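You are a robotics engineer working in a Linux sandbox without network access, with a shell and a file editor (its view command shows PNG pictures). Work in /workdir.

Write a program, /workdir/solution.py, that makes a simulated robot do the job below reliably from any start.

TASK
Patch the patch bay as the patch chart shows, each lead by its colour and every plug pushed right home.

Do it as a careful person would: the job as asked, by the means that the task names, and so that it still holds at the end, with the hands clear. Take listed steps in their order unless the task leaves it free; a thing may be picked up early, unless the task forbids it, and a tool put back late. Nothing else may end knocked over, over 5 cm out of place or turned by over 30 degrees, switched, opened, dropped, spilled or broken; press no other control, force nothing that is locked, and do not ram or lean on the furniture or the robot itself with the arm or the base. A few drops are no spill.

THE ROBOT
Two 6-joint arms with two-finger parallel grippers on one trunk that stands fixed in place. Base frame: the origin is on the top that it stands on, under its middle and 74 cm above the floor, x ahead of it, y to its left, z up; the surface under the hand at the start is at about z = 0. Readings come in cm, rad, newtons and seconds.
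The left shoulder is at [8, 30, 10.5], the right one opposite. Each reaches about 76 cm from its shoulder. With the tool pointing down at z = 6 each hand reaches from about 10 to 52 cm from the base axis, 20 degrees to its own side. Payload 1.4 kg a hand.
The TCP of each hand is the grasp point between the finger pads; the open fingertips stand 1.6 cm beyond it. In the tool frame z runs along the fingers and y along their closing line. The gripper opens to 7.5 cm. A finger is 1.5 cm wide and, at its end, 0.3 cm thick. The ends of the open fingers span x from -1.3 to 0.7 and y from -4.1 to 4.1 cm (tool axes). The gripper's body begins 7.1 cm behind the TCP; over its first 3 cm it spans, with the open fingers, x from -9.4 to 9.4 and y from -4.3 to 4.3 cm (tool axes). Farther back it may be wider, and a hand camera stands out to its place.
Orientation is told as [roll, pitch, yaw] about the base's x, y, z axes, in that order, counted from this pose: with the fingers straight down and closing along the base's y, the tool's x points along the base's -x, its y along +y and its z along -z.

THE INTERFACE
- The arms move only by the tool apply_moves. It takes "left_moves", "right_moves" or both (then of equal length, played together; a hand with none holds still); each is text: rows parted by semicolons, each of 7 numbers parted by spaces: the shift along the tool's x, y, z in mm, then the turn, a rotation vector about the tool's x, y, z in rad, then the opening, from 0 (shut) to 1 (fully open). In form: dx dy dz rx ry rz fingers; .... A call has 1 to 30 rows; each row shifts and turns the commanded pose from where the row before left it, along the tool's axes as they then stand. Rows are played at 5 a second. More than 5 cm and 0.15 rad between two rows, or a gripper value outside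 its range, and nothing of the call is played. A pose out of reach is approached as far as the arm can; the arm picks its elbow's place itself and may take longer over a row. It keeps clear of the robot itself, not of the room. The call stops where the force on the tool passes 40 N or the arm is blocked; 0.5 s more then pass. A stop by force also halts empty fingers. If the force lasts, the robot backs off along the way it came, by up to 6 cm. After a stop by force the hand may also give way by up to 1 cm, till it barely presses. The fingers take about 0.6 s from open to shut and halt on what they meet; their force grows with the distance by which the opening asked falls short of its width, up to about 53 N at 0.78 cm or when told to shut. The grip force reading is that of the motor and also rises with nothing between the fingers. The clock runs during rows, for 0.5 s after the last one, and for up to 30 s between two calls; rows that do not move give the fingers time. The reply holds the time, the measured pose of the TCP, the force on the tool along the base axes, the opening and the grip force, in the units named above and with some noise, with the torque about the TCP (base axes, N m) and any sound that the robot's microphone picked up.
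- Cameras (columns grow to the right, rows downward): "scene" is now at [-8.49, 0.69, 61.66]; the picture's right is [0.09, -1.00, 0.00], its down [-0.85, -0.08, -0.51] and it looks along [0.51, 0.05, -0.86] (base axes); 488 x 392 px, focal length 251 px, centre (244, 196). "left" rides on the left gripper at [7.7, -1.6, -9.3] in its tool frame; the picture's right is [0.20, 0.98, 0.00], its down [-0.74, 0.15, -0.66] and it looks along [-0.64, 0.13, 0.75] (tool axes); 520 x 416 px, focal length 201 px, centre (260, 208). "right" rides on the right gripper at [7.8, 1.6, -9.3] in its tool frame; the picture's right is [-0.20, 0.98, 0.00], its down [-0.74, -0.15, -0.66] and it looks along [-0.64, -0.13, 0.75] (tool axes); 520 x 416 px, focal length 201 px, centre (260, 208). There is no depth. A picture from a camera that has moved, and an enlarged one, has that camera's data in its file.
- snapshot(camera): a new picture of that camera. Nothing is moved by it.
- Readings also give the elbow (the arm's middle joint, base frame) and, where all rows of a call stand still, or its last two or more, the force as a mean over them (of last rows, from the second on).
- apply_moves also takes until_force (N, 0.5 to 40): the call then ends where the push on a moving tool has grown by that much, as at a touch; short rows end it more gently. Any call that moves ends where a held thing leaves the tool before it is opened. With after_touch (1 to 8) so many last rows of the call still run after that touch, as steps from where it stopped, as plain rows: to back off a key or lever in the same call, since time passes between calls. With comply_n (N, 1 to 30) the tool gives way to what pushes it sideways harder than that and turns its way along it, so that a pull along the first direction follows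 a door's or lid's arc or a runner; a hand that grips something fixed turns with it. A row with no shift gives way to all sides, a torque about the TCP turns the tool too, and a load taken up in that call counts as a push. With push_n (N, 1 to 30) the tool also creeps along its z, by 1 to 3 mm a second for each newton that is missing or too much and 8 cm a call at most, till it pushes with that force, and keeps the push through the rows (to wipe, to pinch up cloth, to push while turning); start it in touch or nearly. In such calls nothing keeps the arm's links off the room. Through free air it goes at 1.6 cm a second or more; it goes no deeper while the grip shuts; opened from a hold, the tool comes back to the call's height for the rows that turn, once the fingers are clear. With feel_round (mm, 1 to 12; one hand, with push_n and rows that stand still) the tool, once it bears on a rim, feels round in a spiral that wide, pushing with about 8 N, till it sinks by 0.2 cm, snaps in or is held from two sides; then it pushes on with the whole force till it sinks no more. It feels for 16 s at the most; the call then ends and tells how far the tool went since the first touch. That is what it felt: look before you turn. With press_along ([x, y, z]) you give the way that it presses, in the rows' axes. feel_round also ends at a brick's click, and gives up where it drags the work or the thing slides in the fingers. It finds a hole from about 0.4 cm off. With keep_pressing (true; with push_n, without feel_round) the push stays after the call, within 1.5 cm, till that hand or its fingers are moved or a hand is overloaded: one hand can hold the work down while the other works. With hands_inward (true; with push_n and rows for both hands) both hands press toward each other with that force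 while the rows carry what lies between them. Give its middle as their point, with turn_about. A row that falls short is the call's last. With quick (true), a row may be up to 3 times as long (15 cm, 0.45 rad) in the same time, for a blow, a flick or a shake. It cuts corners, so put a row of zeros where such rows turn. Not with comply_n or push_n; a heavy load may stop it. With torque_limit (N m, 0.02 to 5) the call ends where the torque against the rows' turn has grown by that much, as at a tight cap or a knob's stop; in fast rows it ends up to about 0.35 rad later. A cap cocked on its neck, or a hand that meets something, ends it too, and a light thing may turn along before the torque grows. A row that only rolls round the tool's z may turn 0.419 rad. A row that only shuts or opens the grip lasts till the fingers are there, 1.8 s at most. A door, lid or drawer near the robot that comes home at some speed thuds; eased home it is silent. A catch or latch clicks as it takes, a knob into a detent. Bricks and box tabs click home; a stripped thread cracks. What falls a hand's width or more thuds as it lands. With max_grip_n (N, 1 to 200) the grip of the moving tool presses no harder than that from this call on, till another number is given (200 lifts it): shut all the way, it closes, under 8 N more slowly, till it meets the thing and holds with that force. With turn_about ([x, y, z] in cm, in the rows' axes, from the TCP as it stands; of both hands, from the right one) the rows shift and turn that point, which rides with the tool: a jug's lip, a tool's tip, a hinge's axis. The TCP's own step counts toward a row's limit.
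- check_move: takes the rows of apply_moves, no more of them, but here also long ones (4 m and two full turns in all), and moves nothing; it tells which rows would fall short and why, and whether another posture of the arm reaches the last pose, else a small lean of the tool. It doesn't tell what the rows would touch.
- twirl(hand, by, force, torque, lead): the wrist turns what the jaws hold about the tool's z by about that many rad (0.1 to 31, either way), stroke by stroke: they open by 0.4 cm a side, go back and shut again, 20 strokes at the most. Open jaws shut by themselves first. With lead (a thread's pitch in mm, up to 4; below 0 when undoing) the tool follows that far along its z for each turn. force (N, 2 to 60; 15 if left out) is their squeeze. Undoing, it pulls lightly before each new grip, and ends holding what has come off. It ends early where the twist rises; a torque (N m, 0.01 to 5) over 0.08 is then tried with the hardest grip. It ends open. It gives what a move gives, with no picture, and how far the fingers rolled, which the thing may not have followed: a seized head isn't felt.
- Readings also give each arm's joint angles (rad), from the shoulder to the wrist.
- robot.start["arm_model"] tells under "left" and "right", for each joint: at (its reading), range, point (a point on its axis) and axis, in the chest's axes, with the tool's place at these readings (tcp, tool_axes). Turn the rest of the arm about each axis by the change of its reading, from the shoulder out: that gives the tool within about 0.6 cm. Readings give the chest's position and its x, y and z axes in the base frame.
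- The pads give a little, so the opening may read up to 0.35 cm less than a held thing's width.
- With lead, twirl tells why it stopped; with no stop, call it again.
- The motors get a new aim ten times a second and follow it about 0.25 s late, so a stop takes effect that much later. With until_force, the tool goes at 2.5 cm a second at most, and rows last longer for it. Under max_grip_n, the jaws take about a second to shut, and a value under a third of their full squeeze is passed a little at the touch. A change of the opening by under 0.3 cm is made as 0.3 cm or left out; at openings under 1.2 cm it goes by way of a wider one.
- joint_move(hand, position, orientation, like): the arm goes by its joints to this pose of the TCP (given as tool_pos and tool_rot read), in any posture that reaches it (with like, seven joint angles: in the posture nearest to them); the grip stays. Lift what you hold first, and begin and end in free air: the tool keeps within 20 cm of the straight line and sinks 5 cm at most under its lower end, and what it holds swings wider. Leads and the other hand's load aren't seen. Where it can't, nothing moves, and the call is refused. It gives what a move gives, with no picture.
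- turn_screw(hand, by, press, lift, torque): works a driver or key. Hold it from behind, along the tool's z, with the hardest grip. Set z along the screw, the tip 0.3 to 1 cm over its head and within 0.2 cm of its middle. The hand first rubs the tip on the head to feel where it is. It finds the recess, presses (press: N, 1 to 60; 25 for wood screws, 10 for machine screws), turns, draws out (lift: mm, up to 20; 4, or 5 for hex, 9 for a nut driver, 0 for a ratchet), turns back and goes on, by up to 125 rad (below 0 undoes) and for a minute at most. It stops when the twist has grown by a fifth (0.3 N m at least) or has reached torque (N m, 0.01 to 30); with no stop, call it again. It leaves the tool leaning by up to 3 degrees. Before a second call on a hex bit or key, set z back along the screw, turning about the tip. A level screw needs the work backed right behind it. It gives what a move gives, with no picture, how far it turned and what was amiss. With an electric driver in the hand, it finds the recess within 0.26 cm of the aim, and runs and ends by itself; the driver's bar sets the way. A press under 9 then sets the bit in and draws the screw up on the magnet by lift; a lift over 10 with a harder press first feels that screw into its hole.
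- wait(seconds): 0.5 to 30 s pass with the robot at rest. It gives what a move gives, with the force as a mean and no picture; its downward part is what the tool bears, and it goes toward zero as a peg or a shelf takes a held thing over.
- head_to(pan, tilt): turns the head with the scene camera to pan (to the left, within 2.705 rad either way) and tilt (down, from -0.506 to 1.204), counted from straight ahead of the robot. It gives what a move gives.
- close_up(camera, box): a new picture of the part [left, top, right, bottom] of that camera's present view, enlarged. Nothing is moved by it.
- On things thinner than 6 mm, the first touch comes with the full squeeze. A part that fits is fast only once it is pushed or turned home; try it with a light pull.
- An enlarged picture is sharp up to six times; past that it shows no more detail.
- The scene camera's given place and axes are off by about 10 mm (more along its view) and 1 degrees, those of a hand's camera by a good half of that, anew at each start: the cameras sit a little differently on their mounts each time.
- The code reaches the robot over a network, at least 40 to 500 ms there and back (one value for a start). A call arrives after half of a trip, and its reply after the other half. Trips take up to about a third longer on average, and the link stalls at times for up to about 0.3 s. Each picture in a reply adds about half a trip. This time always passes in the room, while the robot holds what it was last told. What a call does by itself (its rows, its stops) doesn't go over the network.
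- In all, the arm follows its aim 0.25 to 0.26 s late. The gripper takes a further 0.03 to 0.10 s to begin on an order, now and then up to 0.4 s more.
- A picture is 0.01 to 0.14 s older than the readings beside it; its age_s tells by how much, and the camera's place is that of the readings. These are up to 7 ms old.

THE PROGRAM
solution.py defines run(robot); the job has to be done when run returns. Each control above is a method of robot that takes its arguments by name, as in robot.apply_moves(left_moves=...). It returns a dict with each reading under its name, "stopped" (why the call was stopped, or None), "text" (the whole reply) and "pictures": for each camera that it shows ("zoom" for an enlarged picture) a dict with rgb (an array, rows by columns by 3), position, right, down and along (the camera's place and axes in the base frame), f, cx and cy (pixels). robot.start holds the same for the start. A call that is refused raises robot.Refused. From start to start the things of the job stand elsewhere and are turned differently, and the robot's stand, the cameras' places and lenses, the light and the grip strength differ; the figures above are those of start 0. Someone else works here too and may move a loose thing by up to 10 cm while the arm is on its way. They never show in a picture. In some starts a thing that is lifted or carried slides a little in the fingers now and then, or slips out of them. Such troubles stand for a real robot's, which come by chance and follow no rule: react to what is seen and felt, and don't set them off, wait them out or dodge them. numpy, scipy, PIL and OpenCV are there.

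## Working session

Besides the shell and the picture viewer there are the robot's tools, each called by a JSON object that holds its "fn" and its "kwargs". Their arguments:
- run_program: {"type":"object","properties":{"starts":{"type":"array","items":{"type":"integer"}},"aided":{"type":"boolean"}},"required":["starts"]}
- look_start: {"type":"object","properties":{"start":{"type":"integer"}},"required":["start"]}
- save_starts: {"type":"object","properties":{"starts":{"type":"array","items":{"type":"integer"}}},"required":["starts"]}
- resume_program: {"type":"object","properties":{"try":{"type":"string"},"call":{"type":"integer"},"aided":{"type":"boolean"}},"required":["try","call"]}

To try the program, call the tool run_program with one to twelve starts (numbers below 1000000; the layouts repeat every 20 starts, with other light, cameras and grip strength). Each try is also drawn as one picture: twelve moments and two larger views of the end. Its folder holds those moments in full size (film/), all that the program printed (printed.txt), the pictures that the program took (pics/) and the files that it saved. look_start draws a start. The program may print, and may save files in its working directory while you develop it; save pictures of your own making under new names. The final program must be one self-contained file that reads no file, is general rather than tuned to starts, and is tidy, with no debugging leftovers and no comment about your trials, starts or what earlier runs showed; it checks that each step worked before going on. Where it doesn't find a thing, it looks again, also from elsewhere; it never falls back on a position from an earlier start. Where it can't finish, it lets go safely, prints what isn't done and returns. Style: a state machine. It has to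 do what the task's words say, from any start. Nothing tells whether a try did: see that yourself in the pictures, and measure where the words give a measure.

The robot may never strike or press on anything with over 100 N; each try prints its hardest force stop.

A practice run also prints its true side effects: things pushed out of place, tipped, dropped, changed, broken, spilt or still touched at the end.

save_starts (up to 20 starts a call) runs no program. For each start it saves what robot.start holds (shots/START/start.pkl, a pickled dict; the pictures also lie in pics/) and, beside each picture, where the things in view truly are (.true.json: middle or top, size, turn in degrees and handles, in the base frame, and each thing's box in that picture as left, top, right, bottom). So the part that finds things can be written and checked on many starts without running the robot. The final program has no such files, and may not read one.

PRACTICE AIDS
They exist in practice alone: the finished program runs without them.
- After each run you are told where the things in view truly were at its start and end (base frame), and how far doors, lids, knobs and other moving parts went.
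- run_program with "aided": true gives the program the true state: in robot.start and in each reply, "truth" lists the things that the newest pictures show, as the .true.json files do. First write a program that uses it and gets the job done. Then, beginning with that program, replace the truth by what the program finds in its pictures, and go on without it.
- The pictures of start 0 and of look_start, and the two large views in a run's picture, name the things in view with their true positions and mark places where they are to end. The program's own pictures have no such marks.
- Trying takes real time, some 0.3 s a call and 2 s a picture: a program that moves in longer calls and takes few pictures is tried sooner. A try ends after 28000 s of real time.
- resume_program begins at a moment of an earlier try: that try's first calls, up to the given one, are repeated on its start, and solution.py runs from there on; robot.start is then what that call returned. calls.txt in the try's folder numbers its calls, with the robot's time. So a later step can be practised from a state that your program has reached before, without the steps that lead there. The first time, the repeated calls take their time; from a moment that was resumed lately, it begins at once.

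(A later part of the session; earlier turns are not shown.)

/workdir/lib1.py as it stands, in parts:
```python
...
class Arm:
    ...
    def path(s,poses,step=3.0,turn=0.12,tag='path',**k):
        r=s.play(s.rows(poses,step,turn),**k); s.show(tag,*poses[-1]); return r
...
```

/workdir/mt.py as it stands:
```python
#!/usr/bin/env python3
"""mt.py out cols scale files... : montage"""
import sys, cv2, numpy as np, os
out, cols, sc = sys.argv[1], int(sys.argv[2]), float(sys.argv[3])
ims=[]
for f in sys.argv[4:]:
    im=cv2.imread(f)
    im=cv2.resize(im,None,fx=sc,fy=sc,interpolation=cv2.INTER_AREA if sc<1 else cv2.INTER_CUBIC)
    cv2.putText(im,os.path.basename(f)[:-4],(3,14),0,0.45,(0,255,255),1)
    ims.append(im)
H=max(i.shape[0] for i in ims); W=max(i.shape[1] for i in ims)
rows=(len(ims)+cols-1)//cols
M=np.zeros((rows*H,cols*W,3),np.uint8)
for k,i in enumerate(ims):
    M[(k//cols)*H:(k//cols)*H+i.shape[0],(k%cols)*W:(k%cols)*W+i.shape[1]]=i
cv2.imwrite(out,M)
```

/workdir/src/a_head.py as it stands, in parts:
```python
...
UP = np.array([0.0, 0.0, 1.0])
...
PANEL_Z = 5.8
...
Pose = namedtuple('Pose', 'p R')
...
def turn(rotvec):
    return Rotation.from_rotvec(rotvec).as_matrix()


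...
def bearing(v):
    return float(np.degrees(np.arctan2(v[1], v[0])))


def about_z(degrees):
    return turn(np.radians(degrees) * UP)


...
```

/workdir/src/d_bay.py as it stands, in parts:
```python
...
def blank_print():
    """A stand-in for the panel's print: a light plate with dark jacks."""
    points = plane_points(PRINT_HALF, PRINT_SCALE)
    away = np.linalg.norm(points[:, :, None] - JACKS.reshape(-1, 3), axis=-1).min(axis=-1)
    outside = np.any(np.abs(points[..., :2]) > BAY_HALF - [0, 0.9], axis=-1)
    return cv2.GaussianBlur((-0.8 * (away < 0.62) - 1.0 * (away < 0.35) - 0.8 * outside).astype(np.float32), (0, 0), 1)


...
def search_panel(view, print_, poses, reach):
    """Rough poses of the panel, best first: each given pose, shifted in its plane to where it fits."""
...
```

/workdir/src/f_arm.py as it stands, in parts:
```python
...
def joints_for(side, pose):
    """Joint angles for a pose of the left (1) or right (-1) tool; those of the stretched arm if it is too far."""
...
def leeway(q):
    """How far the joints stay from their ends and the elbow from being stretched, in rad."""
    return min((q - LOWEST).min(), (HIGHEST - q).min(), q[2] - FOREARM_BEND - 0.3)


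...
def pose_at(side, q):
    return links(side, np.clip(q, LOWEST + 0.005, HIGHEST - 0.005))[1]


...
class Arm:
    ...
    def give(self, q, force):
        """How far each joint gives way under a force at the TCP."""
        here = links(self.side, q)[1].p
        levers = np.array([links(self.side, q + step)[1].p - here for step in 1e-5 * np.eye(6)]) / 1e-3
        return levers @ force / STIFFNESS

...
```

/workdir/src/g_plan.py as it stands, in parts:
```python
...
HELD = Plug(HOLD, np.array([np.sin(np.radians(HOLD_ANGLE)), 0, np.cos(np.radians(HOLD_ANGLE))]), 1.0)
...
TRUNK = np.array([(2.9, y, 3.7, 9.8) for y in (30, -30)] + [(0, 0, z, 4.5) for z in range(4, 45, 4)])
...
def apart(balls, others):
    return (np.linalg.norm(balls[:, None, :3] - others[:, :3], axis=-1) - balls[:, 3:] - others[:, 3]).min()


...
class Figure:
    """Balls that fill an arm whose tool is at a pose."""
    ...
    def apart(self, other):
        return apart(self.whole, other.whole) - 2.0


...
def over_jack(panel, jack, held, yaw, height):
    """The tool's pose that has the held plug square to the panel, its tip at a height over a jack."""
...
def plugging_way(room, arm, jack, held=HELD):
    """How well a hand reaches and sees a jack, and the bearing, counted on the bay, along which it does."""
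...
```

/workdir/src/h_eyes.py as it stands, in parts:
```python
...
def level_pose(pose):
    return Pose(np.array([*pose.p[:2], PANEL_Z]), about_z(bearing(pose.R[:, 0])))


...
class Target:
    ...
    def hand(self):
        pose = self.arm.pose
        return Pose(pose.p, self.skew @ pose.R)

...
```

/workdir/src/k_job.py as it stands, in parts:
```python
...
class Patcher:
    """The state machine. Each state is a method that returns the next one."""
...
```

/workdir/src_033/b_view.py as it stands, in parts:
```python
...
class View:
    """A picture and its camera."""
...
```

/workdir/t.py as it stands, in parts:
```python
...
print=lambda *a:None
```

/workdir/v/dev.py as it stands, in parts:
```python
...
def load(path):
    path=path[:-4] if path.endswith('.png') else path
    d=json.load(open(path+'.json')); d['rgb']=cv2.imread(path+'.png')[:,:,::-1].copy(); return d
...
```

```bash
cd /workdir && cat > v/t41.py <<'E'
"""reach of the jacks by layout"""
exec(open('/workdir/v/dev.py').read())
note=mark=lambda *a,**k:None
class R:
    def __init__(s,n): s.start=pickle.load(open('/workdir/shots/%d/start.pkl'%n,'rb'))
CH={'red':(0,2),'blue':(1,0),'yellow':(2,4),'green':(4,1),'white':(5,3)}
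def world(n):
    J=Patcher(R(n)); T=json.load(open(glob.glob('/workdir/shots/%d/pics/*scene*.true.json'%n)[0]))['things']
    f='/workdir/v/bay%d.pkl'%n
    if not os.path.exists(f):
        poses = [Pose(np.array([32, 0, PANEL_Z]), about_z(a)) for a in range(-45, 46, 3)]
        pickle.dump(tuple(level_pose(search_panel(View(J.link.readings['pictures']['scene']), blank_print(), poses, 16)[0])),open(f,'wb'))
    J.room.bay=Pose(*pickle.load(open(f,'rb'))); J.room.board=Pose(np.array([58.,0,13.5]),turn([0,.45,0])); J.room.edges=[(42,0),(-90,0)]
    return J
if __name__=='__main__':
  for n in range(20):
    J=world(n); room=J.room; out='%2d %s %3.0f '%(n,room.bay.p[:2].round(0),bearing(room.bay.R[:,0]))
    for c,cols in CH.items():
        out+=' |'+c[0]
        for side,arm in J.arms.items():
            ms=[]
            for jack in enumerate(cols):
                m,yaw=plugging_way(room,arm,jack); home=over_jack(room.bay,jack,HELD,yaw,-3.2); q=joints_for(side,home)
                aim=pose_at(side,q+arm.give(q,-24*UP)); f=Figure(side,aim,1.3)
                ms.append((m,yaw,leeway(q),apart(f.guard,np.vstack([f.upper_arm,TRUNK]))))
            out+=' %s%5.1f %.2f %4.1f'%(arm.hand[0],min(m[0] for m in ms),min(m[2] for m in ms),min(m[3] for m in ms))
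    print(out)
E
python3 v/t41.py
```

```text
 0 [38.  0.]   0  |r l  8.8 0.86 13.9 r -5.7 0.50 13.1 |b l  8.8 0.89 11.3 r  8.6 0.70 14.5 |y l  8.8 0.73 13.1 r  8.8 0.76 14.6 |g l  8.7 0.72 13.9 r  8.8 0.71 13.3 |w l  5.6 0.55 13.2 r  8.8 0.85 13.7
 1 [39. -4.]  -6  |r l  8.8 0.83 14.0 r  8.1 0.69 13.9 |b l  8.8 0.84 14.3 r  8.8 0.66 14.6 |y l  8.7 0.72 13.9 r  8.8 0.81 12.2 |g l -5.0 0.50 15.2 r  8.8 0.75 13.9 |w l -7.7 -0.11 13.4 r  8.8 0.87 12.5
 2 [35. -1.]   9  |r l  8.8 0.76  9.6 r  8.8 0.72 10.9 |b l  8.8 0.83 11.0 r  8.8 0.76  8.9 |y l  8.7 0.65 11.3 r  8.8 0.86 10.4 |g l  8.7 0.69  9.9 r  8.8 0.83  9.6 |w l  5.7 0.58 10.2 r  8.8 0.92 11.8
 3 [38. -0.]  12  |r l  8.8 0.75 13.0 r  7.3 0.63 14.2 |b l  8.8 0.82 13.4 r  8.8 0.75 12.1 |y l  8.7 0.67 14.8 r  8.8 0.83 12.9 |g l  8.0 0.70 12.9 r  8.8 0.83 12.8 |w l -7.7 0.06 13.9 r  8.8 0.92 14.6
 4 [36. -5.]  -9  |r l  8.8 0.85 11.8 r  8.7 0.69 11.5 |b l  8.8 0.87 12.9 r  8.8 0.65 12.6 |y l  8.8 0.70 10.9 r  8.8 0.81 10.8 |g l  7.4 0.63 13.3 r  8.8 0.74 11.6 |w l -7.7 0.20 10.9 r  8.8 0.84 10.4
 5 [31. -1.]  -3  |r l  8.8 0.85  8.1 r  8.7 0.68  6.9 |b l  8.8 0.90  8.0 r  8.7 0.68  7.8 |y l  8.8 0.74  6.5 r  8.8 0.79  9.6 |g l  8.8 0.73 10.1 r  8.8 0.71  7.0 |w l  8.6 0.68  6.9 r  8.8 0.82  7.8
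 6 [25. 10.]  15  |r l  8.4 0.60 -3.2 r -7.4 0.45  2.1 |b l  2.6 0.35  2.5 r  7.8 0.66  4.8 |y l  8.8 0.67  3.6 r  8.8 0.71  4.5 |g l  6.6 0.44  4.8 r  8.7 0.69  2.9 |w l  8.8 0.68  4.8 r  8.8 0.80  2.7
 7 [39.  0.] -15  |r l  8.8 0.92 14.7 r -7.7 -0.03 14.3 |b l  8.8 0.91 11.4 r  6.3 0.58 17.8 |y l  8.8 0.84 13.0 r  8.7 0.69 12.6 |g l  8.8 0.78 12.9 r  8.6 0.69 15.1 |w l  7.6 0.65 14.7 r  8.8 0.72 13.0
 8 [37.  1.]   9  |r l  8.8 0.80 12.2 r  5.9 0.57 12.4 |b l  8.8 0.87 10.9 r  8.8 0.69 11.6 |y l  8.8 0.66 13.2 r  8.8 0.80 13.6 |g l  8.7 0.69 12.7 r  8.8 0.78 11.6 |w l  6.5 0.61 12.3 r  8.8 0.89 13.8
 9 [29.  7.]  12  |r l  8.8 0.77  5.2 r -5.6 0.50  5.3 |b l  8.6 0.66  5.1 r  8.5 0.71  7.2 |y l  8.8 0.72  6.4 r  8.8 0.75  8.1 |g l  8.8 0.76  6.8 r  8.8 0.69  5.6 |w l  8.8 0.70  6.7 r  8.8 0.83  6.3
10 [30.  1.]  -6  |r l  8.8 0.88  8.7 r  8.4 0.70  6.0 |b l  8.8 0.85  6.2 r  8.7 0.66  8.0 |y l  8.8 0.79  5.6 r  8.8 0.74  7.4 |g l  8.8 0.79  8.8 r  8.8 0.65  7.0 |w l  8.8 0.70  6.7 r  8.8 0.77  6.1
11 [30.  0.] -18  |r l  8.8 0.94 10.1 r  7.9 0.65  6.7 |b l  8.8 0.89  6.2 r  8.5 0.67  9.6 |y l  8.8 0.87  6.1 r  8.8 0.64  5.2 |g l  8.8 0.85  8.0 r  8.6 0.68  7.9 |w l  8.8 0.79  8.5 r  8.8 0.64  5.6
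12 [33.  3.]   6  |r l  8.8 0.83  9.7 r  6.4 0.62  8.5 |b l  8.8 0.85  7.2 r  8.7 0.67  9.1 |y l  8.8 0.73  8.9 r  8.8 0.78 11.2 |g l  8.8 0.74 10.3 r  8.8 0.72  8.4 |w l  8.7 0.69  8.9 r  8.8 0.85  9.5
13 [31. -0.]  -3  |r l  8.8 0.85  8.0 r  8.7 0.66  6.4 |b l  8.8 0.88  7.3 r  8.7 0.66  7.7 |y l  8.8 0.75  6.1 r  8.8 0.78  8.9 |g l  8.8 0.75 10.1 r  8.8 0.70  6.6 |w l  8.7 0.70  6.6 r  8.8 0.81  7.1
14 [33. -1.]  15  |r l  8.8 0.69  8.0 r  8.8 0.77 10.3 |b l  8.8 0.76  8.4 r  8.8 0.81  6.9 |y l  8.7 0.65 10.4 r  8.8 0.89  9.2 |g l  8.7 0.66  7.7 r  8.8 0.87  8.3 |w l  6.9 0.65  9.0 r  8.8 0.94 11.3
15 [29. -6.]  -6  |r l  8.8 0.80  5.0 r  8.8 0.72  6.1 |b l  8.8 0.86  8.9 r  8.8 0.69  5.3 |y l  8.8 0.66  5.3 r  8.8 0.80  6.3 |g l  8.7 0.69  6.6 r  8.8 0.74  5.1 |w l  6.4 0.61  4.4 r  8.8 0.79  5.3
16 [31. -3.]   0  |r l  8.8 0.80  7.0 r  8.8 0.71  7.7 |b l  8.8 0.86 10.2 r  8.8 0.71  6.9 |y l  8.8 0.66  7.5 r  8.8 0.85  8.2 |g l  8.7 0.69  8.3 r  8.8 0.78  6.8 |w l  7.0 0.66  6.7 r  8.8 0.86  8.3
17 [29.  2.]   6  |r l  8.8 0.78  5.8 r  8.7 0.68  4.5 |b l  8.8 0.78  6.0 r  8.8 0.65  5.0 |y l  8.8 0.69  4.8 r  8.8 0.81  8.5 |g l  8.8 0.72  7.9 r  8.8 0.73  4.0 |w l  8.7 0.69  4.7 r  8.8 0.84  6.1
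18 [34.  2.]  15  |r l  8.8 0.74  8.8 r  8.6 0.70  9.9 |b l  8.8 0.79 10.1 r  8.8 0.76  7.6 |y l  8.7 0.66 10.6 r  8.8 0.85 11.4 |g l  8.7 0.68  9.1 r  8.8 0.83  8.3 |w l  8.1 0.68  9.5 r  8.8 0.92 12.0
19 [36. -1.]  12  |r l  8.8 0.74 10.7 r  8.8 0.71 12.3 |b l  8.8 0.82 11.4 r  8.8 0.78  9.8 |y l  8.7 0.67 12.6 r  8.8 0.86 11.3 |g l  8.6 0.70 10.6 r  8.8 0.84 10.7 |w l  4.6 0.52 11.7 r  8.8 0.93 13.0
```

```bash
cd /workdir && ls runs/039_start86/film; grep -n " r \[" runs/039_start86/log.txt | awk -F'lag' '{print $1 $2}' | sed -n 1,200p | awk '{print}' | grep -E "mv (4[3-9]|5[0-3])" | cut -c1-120; cat runs/039_start86/printed.txt | head -20
```

```text
00_0s.png
01_29s.png
02_68s.png
03_93s.png
04_135s.png
05_195s.png
06_279s.png
07_383s.png
08_529s.png
09_620s.png
10_730s.png
11_850s.png
53:  mv 53.5 r [13.48  5.86 11.2 ]  [ 0.17 -0.07 -0.14] F [0 0 1] gap 2.51
503:  mv 433.3 r [ 25.73 -29.7   32.04]  [ 0.14 -0.29 -0.02] F [ 0 -1  5] gap 2.47
509:  mv 442.6 r [ 27.83 -21.84  21.43]  [ 0.12 -0.15 -0.2 ] F [ 2 -2  3] gap 7.45
513:  mv 445.4 r [ 30.25 -19.23  18.57]  [ 0.01 -0.06 -0.94] F [-1 -3  4] gap 3.46
517:  mv 447.8 r [ 31.52 -16.84  17.03]  [-0.27  0.33 -0.24] F [ 0 -3  2] gap 3.46
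521:  mv 449.9 r [ 31.4  -16.76  17.03]  [-0.07  0.05 -0.37] F [-1  0  2] gap 1.25
530:  mv 466.7 r [13.69 -3.24 33.93]  [ 0.17  0.11 -0.33] F [-1  0 -1] gap 1.25
531:  mv 468.3 r [13.69 -3.24 33.94]  [ 0.17  0.11 -0.34] F [ 0  0 -1] gap 1.25
532:  mv 474.9 r [ 27.41 -26.21   7.61]  [ 0.18 -0.13  0.19] F [-2  3 -2] gap 1.25
533:  mv 475.8 r [ 28.07 -27.19   7.63]  [ 0.1  -0.17  0.16] F [-3  2 -2] gap 1.25
561:  mv 502.1 r [22.36 10.65 15.22]  [-0.28 -0.34 -0.6 ] F [2 5 3] gap 1.25
569:  mv 505.6 r [24.34 15.68 13.6 ]  [ 1.29  0.96 -0.35] F [-6 -8 -4] gap 1.25
577:  mv 508.6 r [25.22 16.4  11.99]  [0.81 0.12 0.1 ] F [1 6 5] gap 1.25
581:  mv 510.6 r [25.64 16.51 11.5 ]  [0.43 0.03 0.64] F [1 5 5] gap 1.25
585:  mv 512.5 r [25.76 16.68 11.65]  [ 0.18 -0.06  0.48] F [2 8 5] gap 1.25
589:  mv 514.9 r [25.78 16.7  10.52]  [ 0.02 -0.04 -0.13] F [2 6 5] gap 1.25
594:  mv 518.3 r [25.72 16.59  8.96]  [-1.25 -3.22 -5.47] F [-5 -8 12] gap 1.25
599:  mv 521.6 r [25.69 16.6   8.29]  [-1.81 -4.58 -7.76] F [-5 -9 17] gap 1.25
604:  mv 524.9 r [25.67 16.59  7.83]  [-2.28 -5.68 -8.92] F [-6 -7 21] gap 1.25
610:  mv 526.9 r [25.77 16.74  8.27]  [-0.1  -0.15 -0.44] F [ -8 -15  -3] gap 1.25
611:  mv 528.9 r [25.59 16.75  8.38]  [ 0.08 -0.16 -0.55] F [0 0 1] gap 2.47
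615:  mv 530.6 r [26.55 17.8   8.75]  [-0.94 -1.01  0.42] F [2 7 3] gap 2.47
616:  mv 531.8 r [26.14 17.95  8.7 ]  [-0.09 -0.49  0.36] F [2 8 2] gap 0.99
619:  mv 532.5 r [26.13 17.97  8.66]  [ 0.01 -0.02  0.04] F [-2 -1  0] gap 0.99
620:  mv 534.1 r [26.02 18.    8.67]  [ 0.12 -0.05  0.03] F [-1 -1  0] gap 2.51
621:  mv 535.5 r [25.73 15.28 12.8 ]  [-0.68 -0.62  0.07] F [3 6 1] gap 2.51
```

```bash
cd /workdir && rm -f v/a.png; python3 mt.py v/a.png 4 0.9 runs/039_start86/m105_*.jpg runs/039_start86/m107_*.jpg runs/039_start86/m111_*.jpg runs/039_start86/m114_*.jpg runs/039_start86/m115_*.jpg runs/039_start86/m146_*.jpg runs/039_start86/m149_*.jpg runs/039_start86/m152_*.jpg runs/039_start86/m157_*.jpg runs/039_start86/m158_*.jpg runs/039_start86/m159_*.jpg runs/039_start86/m160_*.jpg
```

```text
(no output)
```

View /workdir/v/a.png

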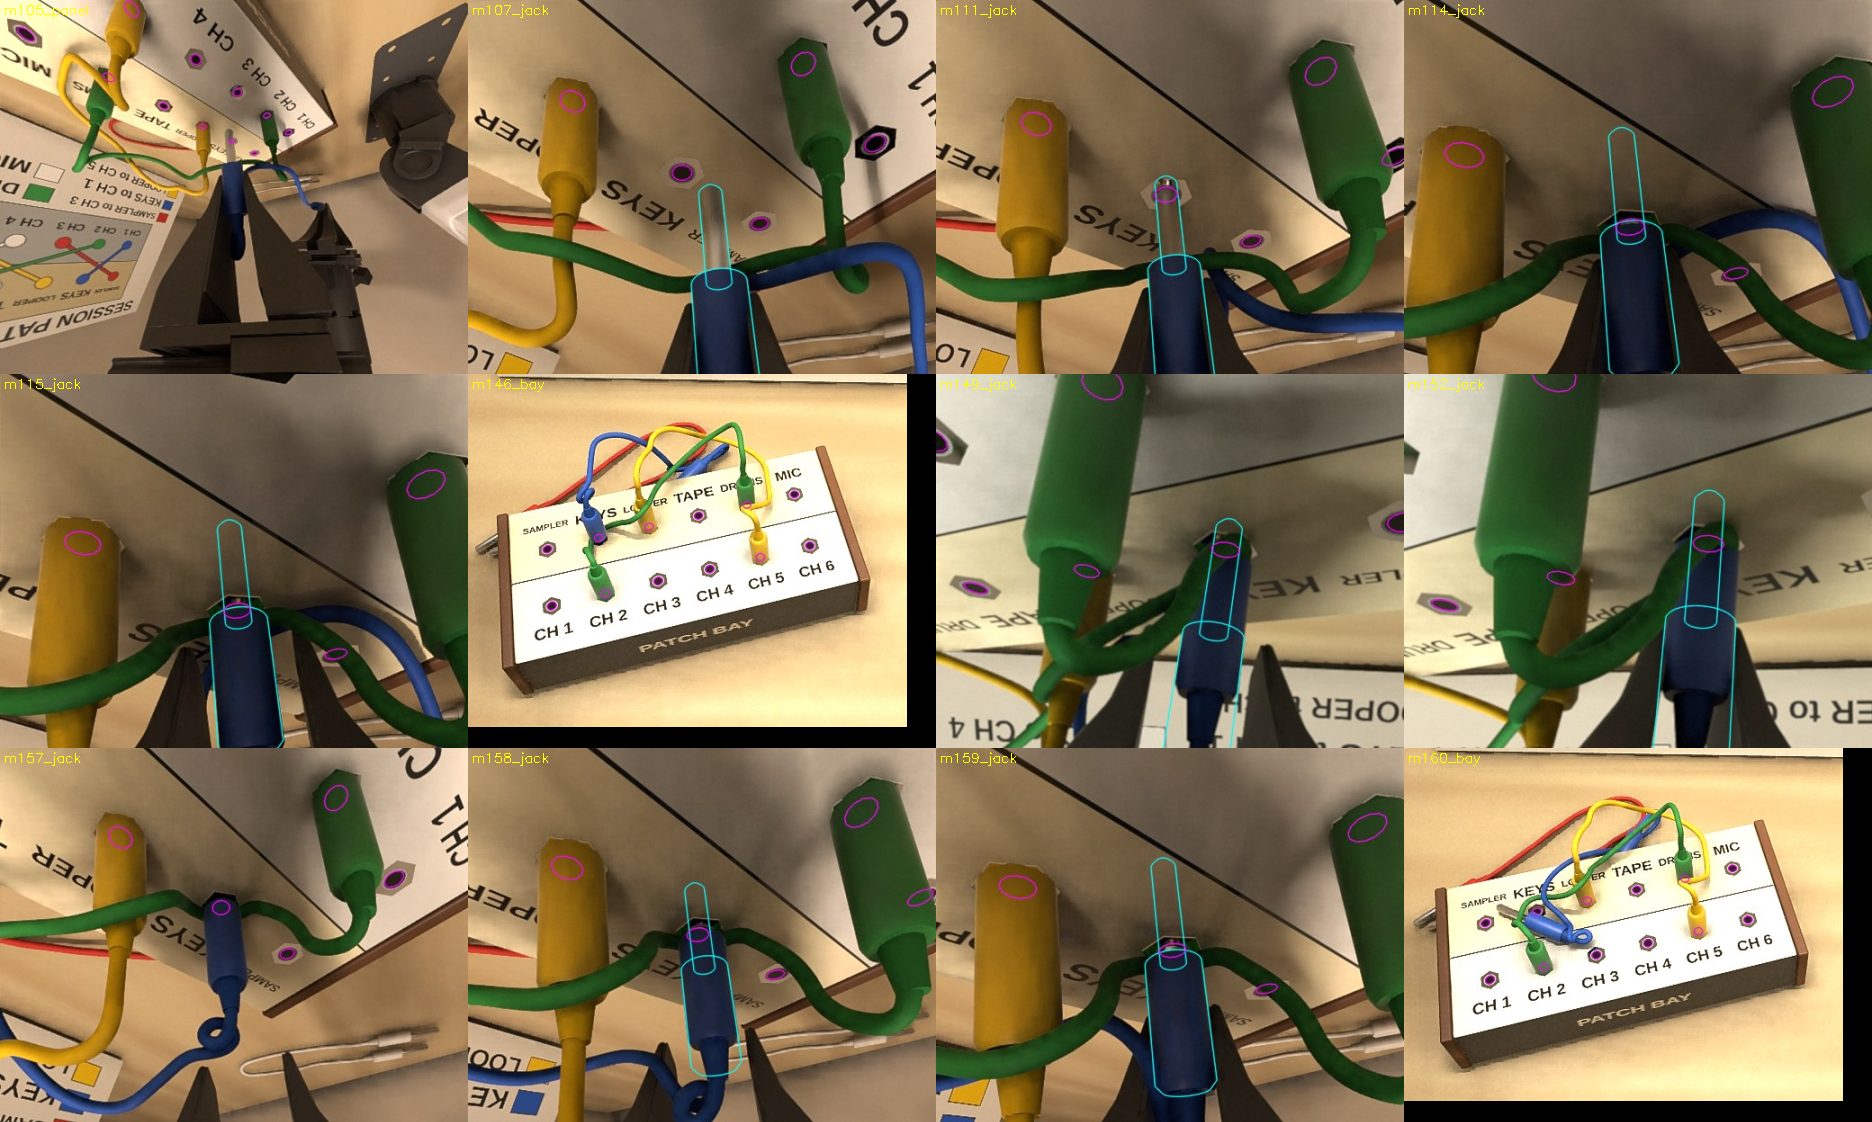

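```bash
cd /workdir && sed -n 464,528p runs/039_start86/log.txt | cut -c1-230; echo ....; sed -n 624,690p runs/039_start86/log.txt | cut -c1-170;  echo ....; sed -n 944,970p runs/039_start86/log.txt | cut -c1-270
```

```text
===== PICK blue (0 4) 386.60
grasp True -2.90 left [26.52 42.91  1.6 ] [ 0.  0. -1.] 2.20 bias [1.7  0.28 0.  ]
  mv 388.4 l [28.32 43.15  3.91] lag [-0.43  0.13 -0.32] F [ 1 -1  2] gap 3.46
lying (0.95 0.94 0.95 0.94 0.95 0.94 0.95 0.94 0.94 0.94 0.93 0.94) ([31.47 42.56  0.95] [-0.95  0.3  -0.08])
  pic 91 lying
grasp True -2.90 left [26.51 43.11  1.51] [ 0.08 -0.02 -1.  ] 2.20 bias [0.95 0.73 0.  ]
  mv 391.6 l [27.68 43.76  2.05] lag [-0.47 -0.06 -1.36] F [ 2  0 11] gap 2.13
  mv 392.8 l [27.93 44.33  2.02] lag [-0.72 -0.63 -1.33] F [ 0  0 10] gap 0.49
  mv 394.0 l [27.97 44.28  4.84] lag [0.07 0.21 0.43] F [ 1  0 -2] gap 0.49
===== OFFER blue (0 4) 394.00
meeting [ 14. -12.  12.] 55
  mv 400.3 l [ 14.14 -11.98  11.79] lag [-0.17  0.16 -0.55] F [-1 -1  2] gap 0.49
===== TAKE blue (0 4) 400.30
  mv 405.2 r [ 11.3  -18.55  16.02] lag [-0.16  0.11 -0.24] F [0 0 2] gap 7.49
sight (0.78 0.78 0.56 0.53) [ 2.17  0.69 -4.34] [ 0.02  0.39 -0.92] (30 35 47 67 77 65 52 42 38)
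  pic 92 offer
offer [-2.04 -1.88  8.22] [0.41 0.06 0.91]
  mv 407.4 r [ 12.16 -17.65  14.72] lag [ 2.79  2.17 -3.51] F [-5  2 -1] gap 3.50 right hand out of reach, approached as far as the arm can: row 3 (row 3: the arm would meet the robot's body; short by 0.8 cm and 0.017 rad)
SETBACK TAKE a move was cut short: out of reach
===== RECOVER blue (0 4) 407.40
  mv 408.2 r [ 12.16 -17.64  14.71] lag [ 0.   -0.01  0.01] F [-3  1  0] gap 3.50
  mv 409.4 r [ 12.21 -17.64  14.68] lag [-0.05 -0.01  0.04] F [-3  1  1] gap 2.51
  mv 410.7 r [ 10.78 -20.98  17.73] lag [-0.31 -0.03  0.49] F [-1  0 -4] gap 2.51
  mv 415.6 r [ 26.03 -29.63  31.99] lag [-0.16 -0.36  0.03] F [1 1 4] gap 2.51
  mv 416.4 l [ 14.22 -11.89  11.55] lag [-0.05 -0.03  0.04] F [-1  2 -2] gap 0.49
===== OFFER blue (0 4) 416.40
meeting [ 14. -12.  12.] 55
  mv 417.7 l [ 14.03 -12.06  12.08] lag [-0.38  0.07  0.44] F [ 1 -2 -3] gap 0.49
===== TAKE blue (0 4) 417.70
  mv 422.8 r [ 11.09 -18.38  16.26] lag [-0.06 -0.1  -0.11] F [ 2 -1  3] gap 7.49
sight (0.78 0.79 0.55 0.42) [ 2.21  0.55 -4.25] [ 0.02  0.38 -0.92] (24 41 51 67 75 63 49 38 32)
  pic 93 offer
offer [-2.12 -2.12  7.91] [0.4  0.06 0.92]
  mv 425.2 r [ 12.69 -17.33  14.71] lag [ 2.19  1.68 -3.1 ] F [-2  1  2] gap 3.50 right hand out of reach, approached as far as the arm can: row 3 (row 3: the arm would meet the robot's body; short by 0.4 cm and 0.0 rad)
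SETBACK TAKE a move was cut short: out of reach
===== RECOVER blue (0 4) 425.20
  mv 425.9 r [ 12.69 -17.33  14.71] lag [0. 0. 0.] F [-3  0  1] gap 3.50
  mv 427.1 r [ 12.68 -17.25  14.57] lag [ 0.01 -0.08  0.14] F [-1  1  2] gap 2.47
  mv 428.5 r [ 11.12 -20.58  17.69] lag [-0.27 -0.09  0.55] F [-1  1 -3] gap 2.47
  mv 433.3 r [ 25.73 -29.7   32.04] lag [ 0.14 -0.29 -0.02] F [ 0 -1  5] gap 2.47
  mv 434.1 l [ 14.15 -12.05  12.07] lag [-0.14  0.    0.06] F [0 2 0] gap 0.49
===== OFFER blue (0 4) 434.10
meeting [ 30. -15.  17.] 73
  mv 436.8 l [ 30.   -14.94  17.21] lag [ 0.23 -0.09 -0.52] F [-5  4 -1] gap 0.49
===== TAKE blue (0 4) 436.80
  mv 442.6 r [ 27.83 -21.84  21.43] lag [ 0.12 -0.15 -0.2 ] F [ 2 -2  3] gap 7.45
sight (0.84 0.84 0.84 0.43) [ 1.38  0.08 -3.09] [ 0.05  0.36 -0.93] (37 40 53 72 90 77 61 44 42)
  pic 94 offer
offer [-1.39 -1.58  6.55] [0.42 0.05 0.91]
  mv 445.4 r [ 30.25 -19.23  18.57] lag [ 0.01 -0.06 -0.94] F [-1 -3  4] gap 3.46
sight (0.83 0.85 0.71 0.85) [ 0.44  0.5  -1.17] [ 0.03  0.42 -0.91] (52 57 67 82 90 85 71 60 59)
  pic 95 offer
offer [-0.78 -0.32  3.52] [0.38 0.05 0.92]
  mv 447.8 r [ 31.52 -16.84  17.03] lag [-0.27  0.33 -0.24] F [ 0 -3  2] gap 3.46
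sight (0.90 0.90 0.90 0.64) [ 0.15  0.09 -0.  ] [ 0.01  0.38 -0.92] (63 66 71 82 93 86 68 64 51)
  pic 96 offer
offer [-0.1   0.13  0.65] [0.45 0.01 0.89]
  mv 449.9 r [ 31.4  -16.76  17.03] lag [-0.07  0.05 -0.37] F [-1  0  2] gap 1.25
  mv 451.1 l [ 29.84 -14.52  16.26] lag [ 0.44 -0.47  0.55] F [-2  4 -2] gap 2.47
  mv 452.7 l [31.46 -7.67 17.41] lag [-0.33  0.33 -0.06] F [ 0 -3  0] gap 2.47
  mv 459.2 l [25.96 29.92 32.2 ] lag [-0.09  0.07 -0.18] F [ 0 -1  0] gap 2.47
follow 0.92 [-0.04 -0.03  0.01] 
  pic 97 held
held [-0.1  -0.02  0.62] [25.68 -0.55] tip [ 1.89 -0.07  4.77] 0.60 (66 80 91 90 73 60 54 50)
===== DRAW blue (0 4) 459.20
....
===== OFFER blue (0 1) 541.40
meeting [18.   6.  13.5] 55
  mv 545.2 l [18.01  6.45 12.84] lag [-0.28 -0.53  0.13] F [1 2 3] gap 0.49
===== TAKE blue (0 1) 545.20
  mv 549.6 r [16.17  0.12 14.01] lag [-0.21  0.13 -0.6 ] F [ 0 -3 -1] gap 7.45
sight (0.86 0.44 0.87 0.87) [ 0.48  0.41 -0.03] [-0.1   0.35 -0.93] (61 70 79 85 84 77 68 62 56)
  pic 116 offer
offer [-4.2  -0.13  4.3 ] [0.49 0.11 0.87]
  mv 552.0 r [18.37  2.85 14.12] lag [0.16 0.38 0.18] F [-2 -3 -1] gap 4.98
sight (0.78 0.86 0.61 0.86) [0.26 0.1  0.02] [-0.11  0.36 -0.93] (54 59 68 74 75 58 49 50 47)
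  pic 117 offer
offer [-1.75 -0.09  2.15] [0.49 0.02 0.87]
  mv 554.1 r [19.18  3.89 13.96] lag [0.98 1.17 0.43] F [-5 -9 -2] gap 4.94
sight (0.85 0.85 0.65 0.62) [ 0.03  0.16 -0.22] [ 0.01  0.47 -0.88] (60 66 76 84 82 74 57 51 46)
  pic 118 offer
offer [-0.88 -0.03  1.39] [ 0.31 -0.02  0.95]
  mv 556.2 r [19.43  4.42 13.86] lag [0.35 0.35 0.41] F [ 1 -2  2] gap 4.94
sight (0.85 0.86 0.85 0.66) [-0.09  0.1   0.06] [-0.05  0.43 -0.9 ] (54 60 68 80 87 71 61 52 47)
  pic 119 offer
offer [-0.46  0.07  0.98] [0.46 0.01 0.89]
  mv 558.0 r [19.37  4.17 13.7 ] lag [0.53 0.91 0.32] F [ -6 -16  -3] gap 4.94
sight (0.81 0.82 0.66 0.82) [ 0.23  0.2  -0.29] [-0.04  0.46 -0.89] (58 58 69 77 79 75 57 52 51)
  pic 120 offer
offer [-0.85  0.06  1.4 ] [0.36 0.01 0.93]
NOTE stalled
  mv 560.7 r [17.13  1.86 15.15] lag [-1.11 -2.04 -1.18] F [3 2 2] gap 4.98
  mv 563.4 r [18.29 -0.05 13.54] lag [-0.35 -0.05 -0.01] F [1 3 3] gap 7.45
sight (0.86 0.78 0.84 0.87) [0.01 0.12 0.15] [-0.05  0.41 -0.91] (65 74 82 83 86 82 69 62 54)
  pic 121 offer
offer [-3.66  0.43  3.94] [0.41 0.08 0.91]
  mv 565.9 r [19.16  2.65 13.35] lag [0.04 0.42 0.59] F [-2 -4 -2] gap 4.98
sight (0.84 0.89 0.89 0.61) [-0.01 -0.05  0.06] [-0.07  0.36 -0.93] (64 74 78 85 86 79 70 59 47)
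  pic 122 offer
offer [-1.85  0.31  1.69] [0.46 0.01 0.89]
  mv 568.4 r [19.53  4.17 13.54] lag [0.07 0.72 0.46] F [-3 -8 -2] gap 4.94
sight (0.85 0.85 0.85 0.85) [-0.28  0.11 -0.04] [-0.05  0.4  -0.91] (42 51 63 81 91 85 69 61 52)
  pic 123 offer
offer [-0.6   0.34  0.75] [ 0.39 -0.01  0.92]
  mv 570.4 r [19.5   4.15 13.61] lag [-0.    0.77  1.04] F [ 2 -2 -1] gap 4.94
sight (0.83 0.84 0.73 0.84) [-0.07  0.01  0.04] [-0.04  0.42 -0.91] (44 53 65 81 88 82 66 61 51)
  pic 124 offer
offer [-0.58  0.4   0.79] [0.38 0.   0.92]
  mv 572.6 r [19.5   4.23 13.66] lag [-0.2   0.51  0.66] F [ 4 -2  3] gap 4.94
sight (0.83 0.83 0.77 0.84) [-0.12 -0.03  0.04] [-0.05  0.42 -0.91] (42 52 65 78 88 84 67 61 50)
  pic 125 offer
offer [-0.45  0.47  0.71] [0.4  0.01 0.92]
  mv 574.7 r [19.44  4.3  13.64] lag [-0.45  0.51  0.82] F [ 4 -3  1] gap 4.94
  mv 576.3 r [18.15  1.45 13.95] lag [-0.32 -1.83 -0.66] F [3 3 2] gap 4.98
  mv 579.5 r [15.44  1.69 13.75] lag [ 0.14 -0.27  0.46] F [0 4 3] gap 7.45
sight (0.69 0.71 0.73 0.59) [ 0.13 -0.07 -0.  ] [-0.01  0.35 -0.94] (47 45 38 38 39 37 31 24 26)
  pic 126 offer
offer [-3.96 -0.28  3.62] [0.46 0.04 0.89]
  mv 582.3 r [17.89  3.16 13.43] lag [0.2  0.44 0.69] F [-2 -2 -2] gap 4.98
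sight (0.72 0.71 0.71 0.72) [ 0.3   0.32 -0.03] [-0.1   0.3  -0.95] (32 34 34 38 38 41 38 35 34)
  pic 127 offer
offer [-2.23  0.28  1.97] [0.54 0.02 0.84]
  mv 585.1 r [18.68  3.3  13.13] lag [1.43 2.02 0.93] F [ -7 -13  -1] gap 4.94
sight (0.79 0.80 0.51 0.64) [ 0.62  0.45 -0.53] [-0.04  0.47 -0.88] (39 50 56 62 61 51 46 43 40)
  pic 128 offer
offer [-2.25  0.5   2.12] [0.33 0.15 0.93]
  mv 587.9 r [19.06  4.43 12.74] lag [1.47 0.86 0.44] F [-5 -8  4] gap 4.90
sight (0.73 0.73 0.57 0.68) [ 0.38  0.13 -0.08] [-0.13  0.42 -0.9 ] (27 37 41 43 44 41 39 37 38)
  pic 129 offer
offer [-2.   -0.14  1.34] [0.44 0.01 0.9 ]
NOTE stalled
  mv 590.6 r [17.34  3.97 15.29] lag [-1.88 -2.84 -1.28] F [1 3 2] gap 4.98
SETBACK TAKE the right hand doesn't get round the blue plug
....
===== APPROACH white (0 1) 818.80
grasp True -3.00 left [17.69 47.6   1.6 ] [ 0.  0. -1.] 2.20 bias [0. 0. 0.]
  mv 829.6 l [20.87 46.6   8.46] lag [-0.02 -0.42 -0.39] F [ 0 -1  2] gap 3.50 stops so far: 1, the hardest at 44 N
  pic 175 hover
hover (((2.60 5.20 -0.00) 172 0.81) ((1.30 1.10 -0.00) 165 0.76))
===== PICK white (0 1) 829.60
grasp True -3.00 left [17.52 47.09  1.6 ] [ 0.  0. -1.] 2.20 bias [ 1.28  1.09 -0.  ]
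  mv 831.8 l [18.72 48.28  4.02] lag [-0.07 -0.32 -0.44] F [0 0 2] gap 3.50 stops so far: 1, the hardest at 44 N
lying (0.88 0.88 0.88 0.88 0.88 0.88 0.88 0.88 0.88 0.88 0.88 0.84) ([22.5  47.36  0.74] [-0.97  0.24 -0.07])
  pic 176 lying
grasp True -3.00 left [17.45 47.02  1.51] [ 0.07 -0.02 -1.  ] 2.20 bias [0.97 1.35 0.  ]
  mv 834.7 l [18.22 48.65  1.89] lag [ 0.01 -0.49 -1.16] F [ 0 -1  8] gap 2.20 stops so far: 1, the hardest at 44 N
  mv 836.1 l [18.46 49.15  1.87] lag [-0.23 -0.99 -1.14] F [1 0 8] gap 0.49 stops so far: 1, the hardest at 44 N
  mv 837.2 l [18.36 49.43  4.73] lag [ 0.15 -0.07  0.35] F [ 1 -1 -3] gap 0.49 stops so far: 1, the hardest at 44 N
===== OFFER white (0 1) 837.20
meeting [ 14. -12.  12.] 55
  mv 844.2 l [ 14.4  -11.72  11.48] lag [-0.44 -0.13 -0.25] F [ 0 -1  3] gap 0.49 stops so far: 1, the hardest at 44 N
===== TAKE white (0 1) 844.20
  mv 850.2 r [ 12.86 -17.53  15.2 ] lag [ 0.15  0.05 -2.29] F [0 0 3] gap 7.49 right hand out of reach, approached as far as the arm can: row 19 (row 19: the arm would meet the robot's body; short by 0.6 cm and 0.0 rad) stops so far: 1, the hardest at 44 N
SETBACK TAKE a move was cut short: out of reach
===== RECOVER white (0 1) 850.20
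```

```bash
cd /workdir && rm -f v/a.png; python3 mt.py v/a.png 5 0.75 runs/039_start86/m09[1-6]_*.jpg runs/039_start86/m11[6-9]_*.jpg runs/039_start86/m12[0-3]_*.jpg runs/039_start86/m14[2-5]_*.jpg runs/039_start86/film/09_620s.png runs/039_start86/film/11_850s.png
```

```text
(no output)
```

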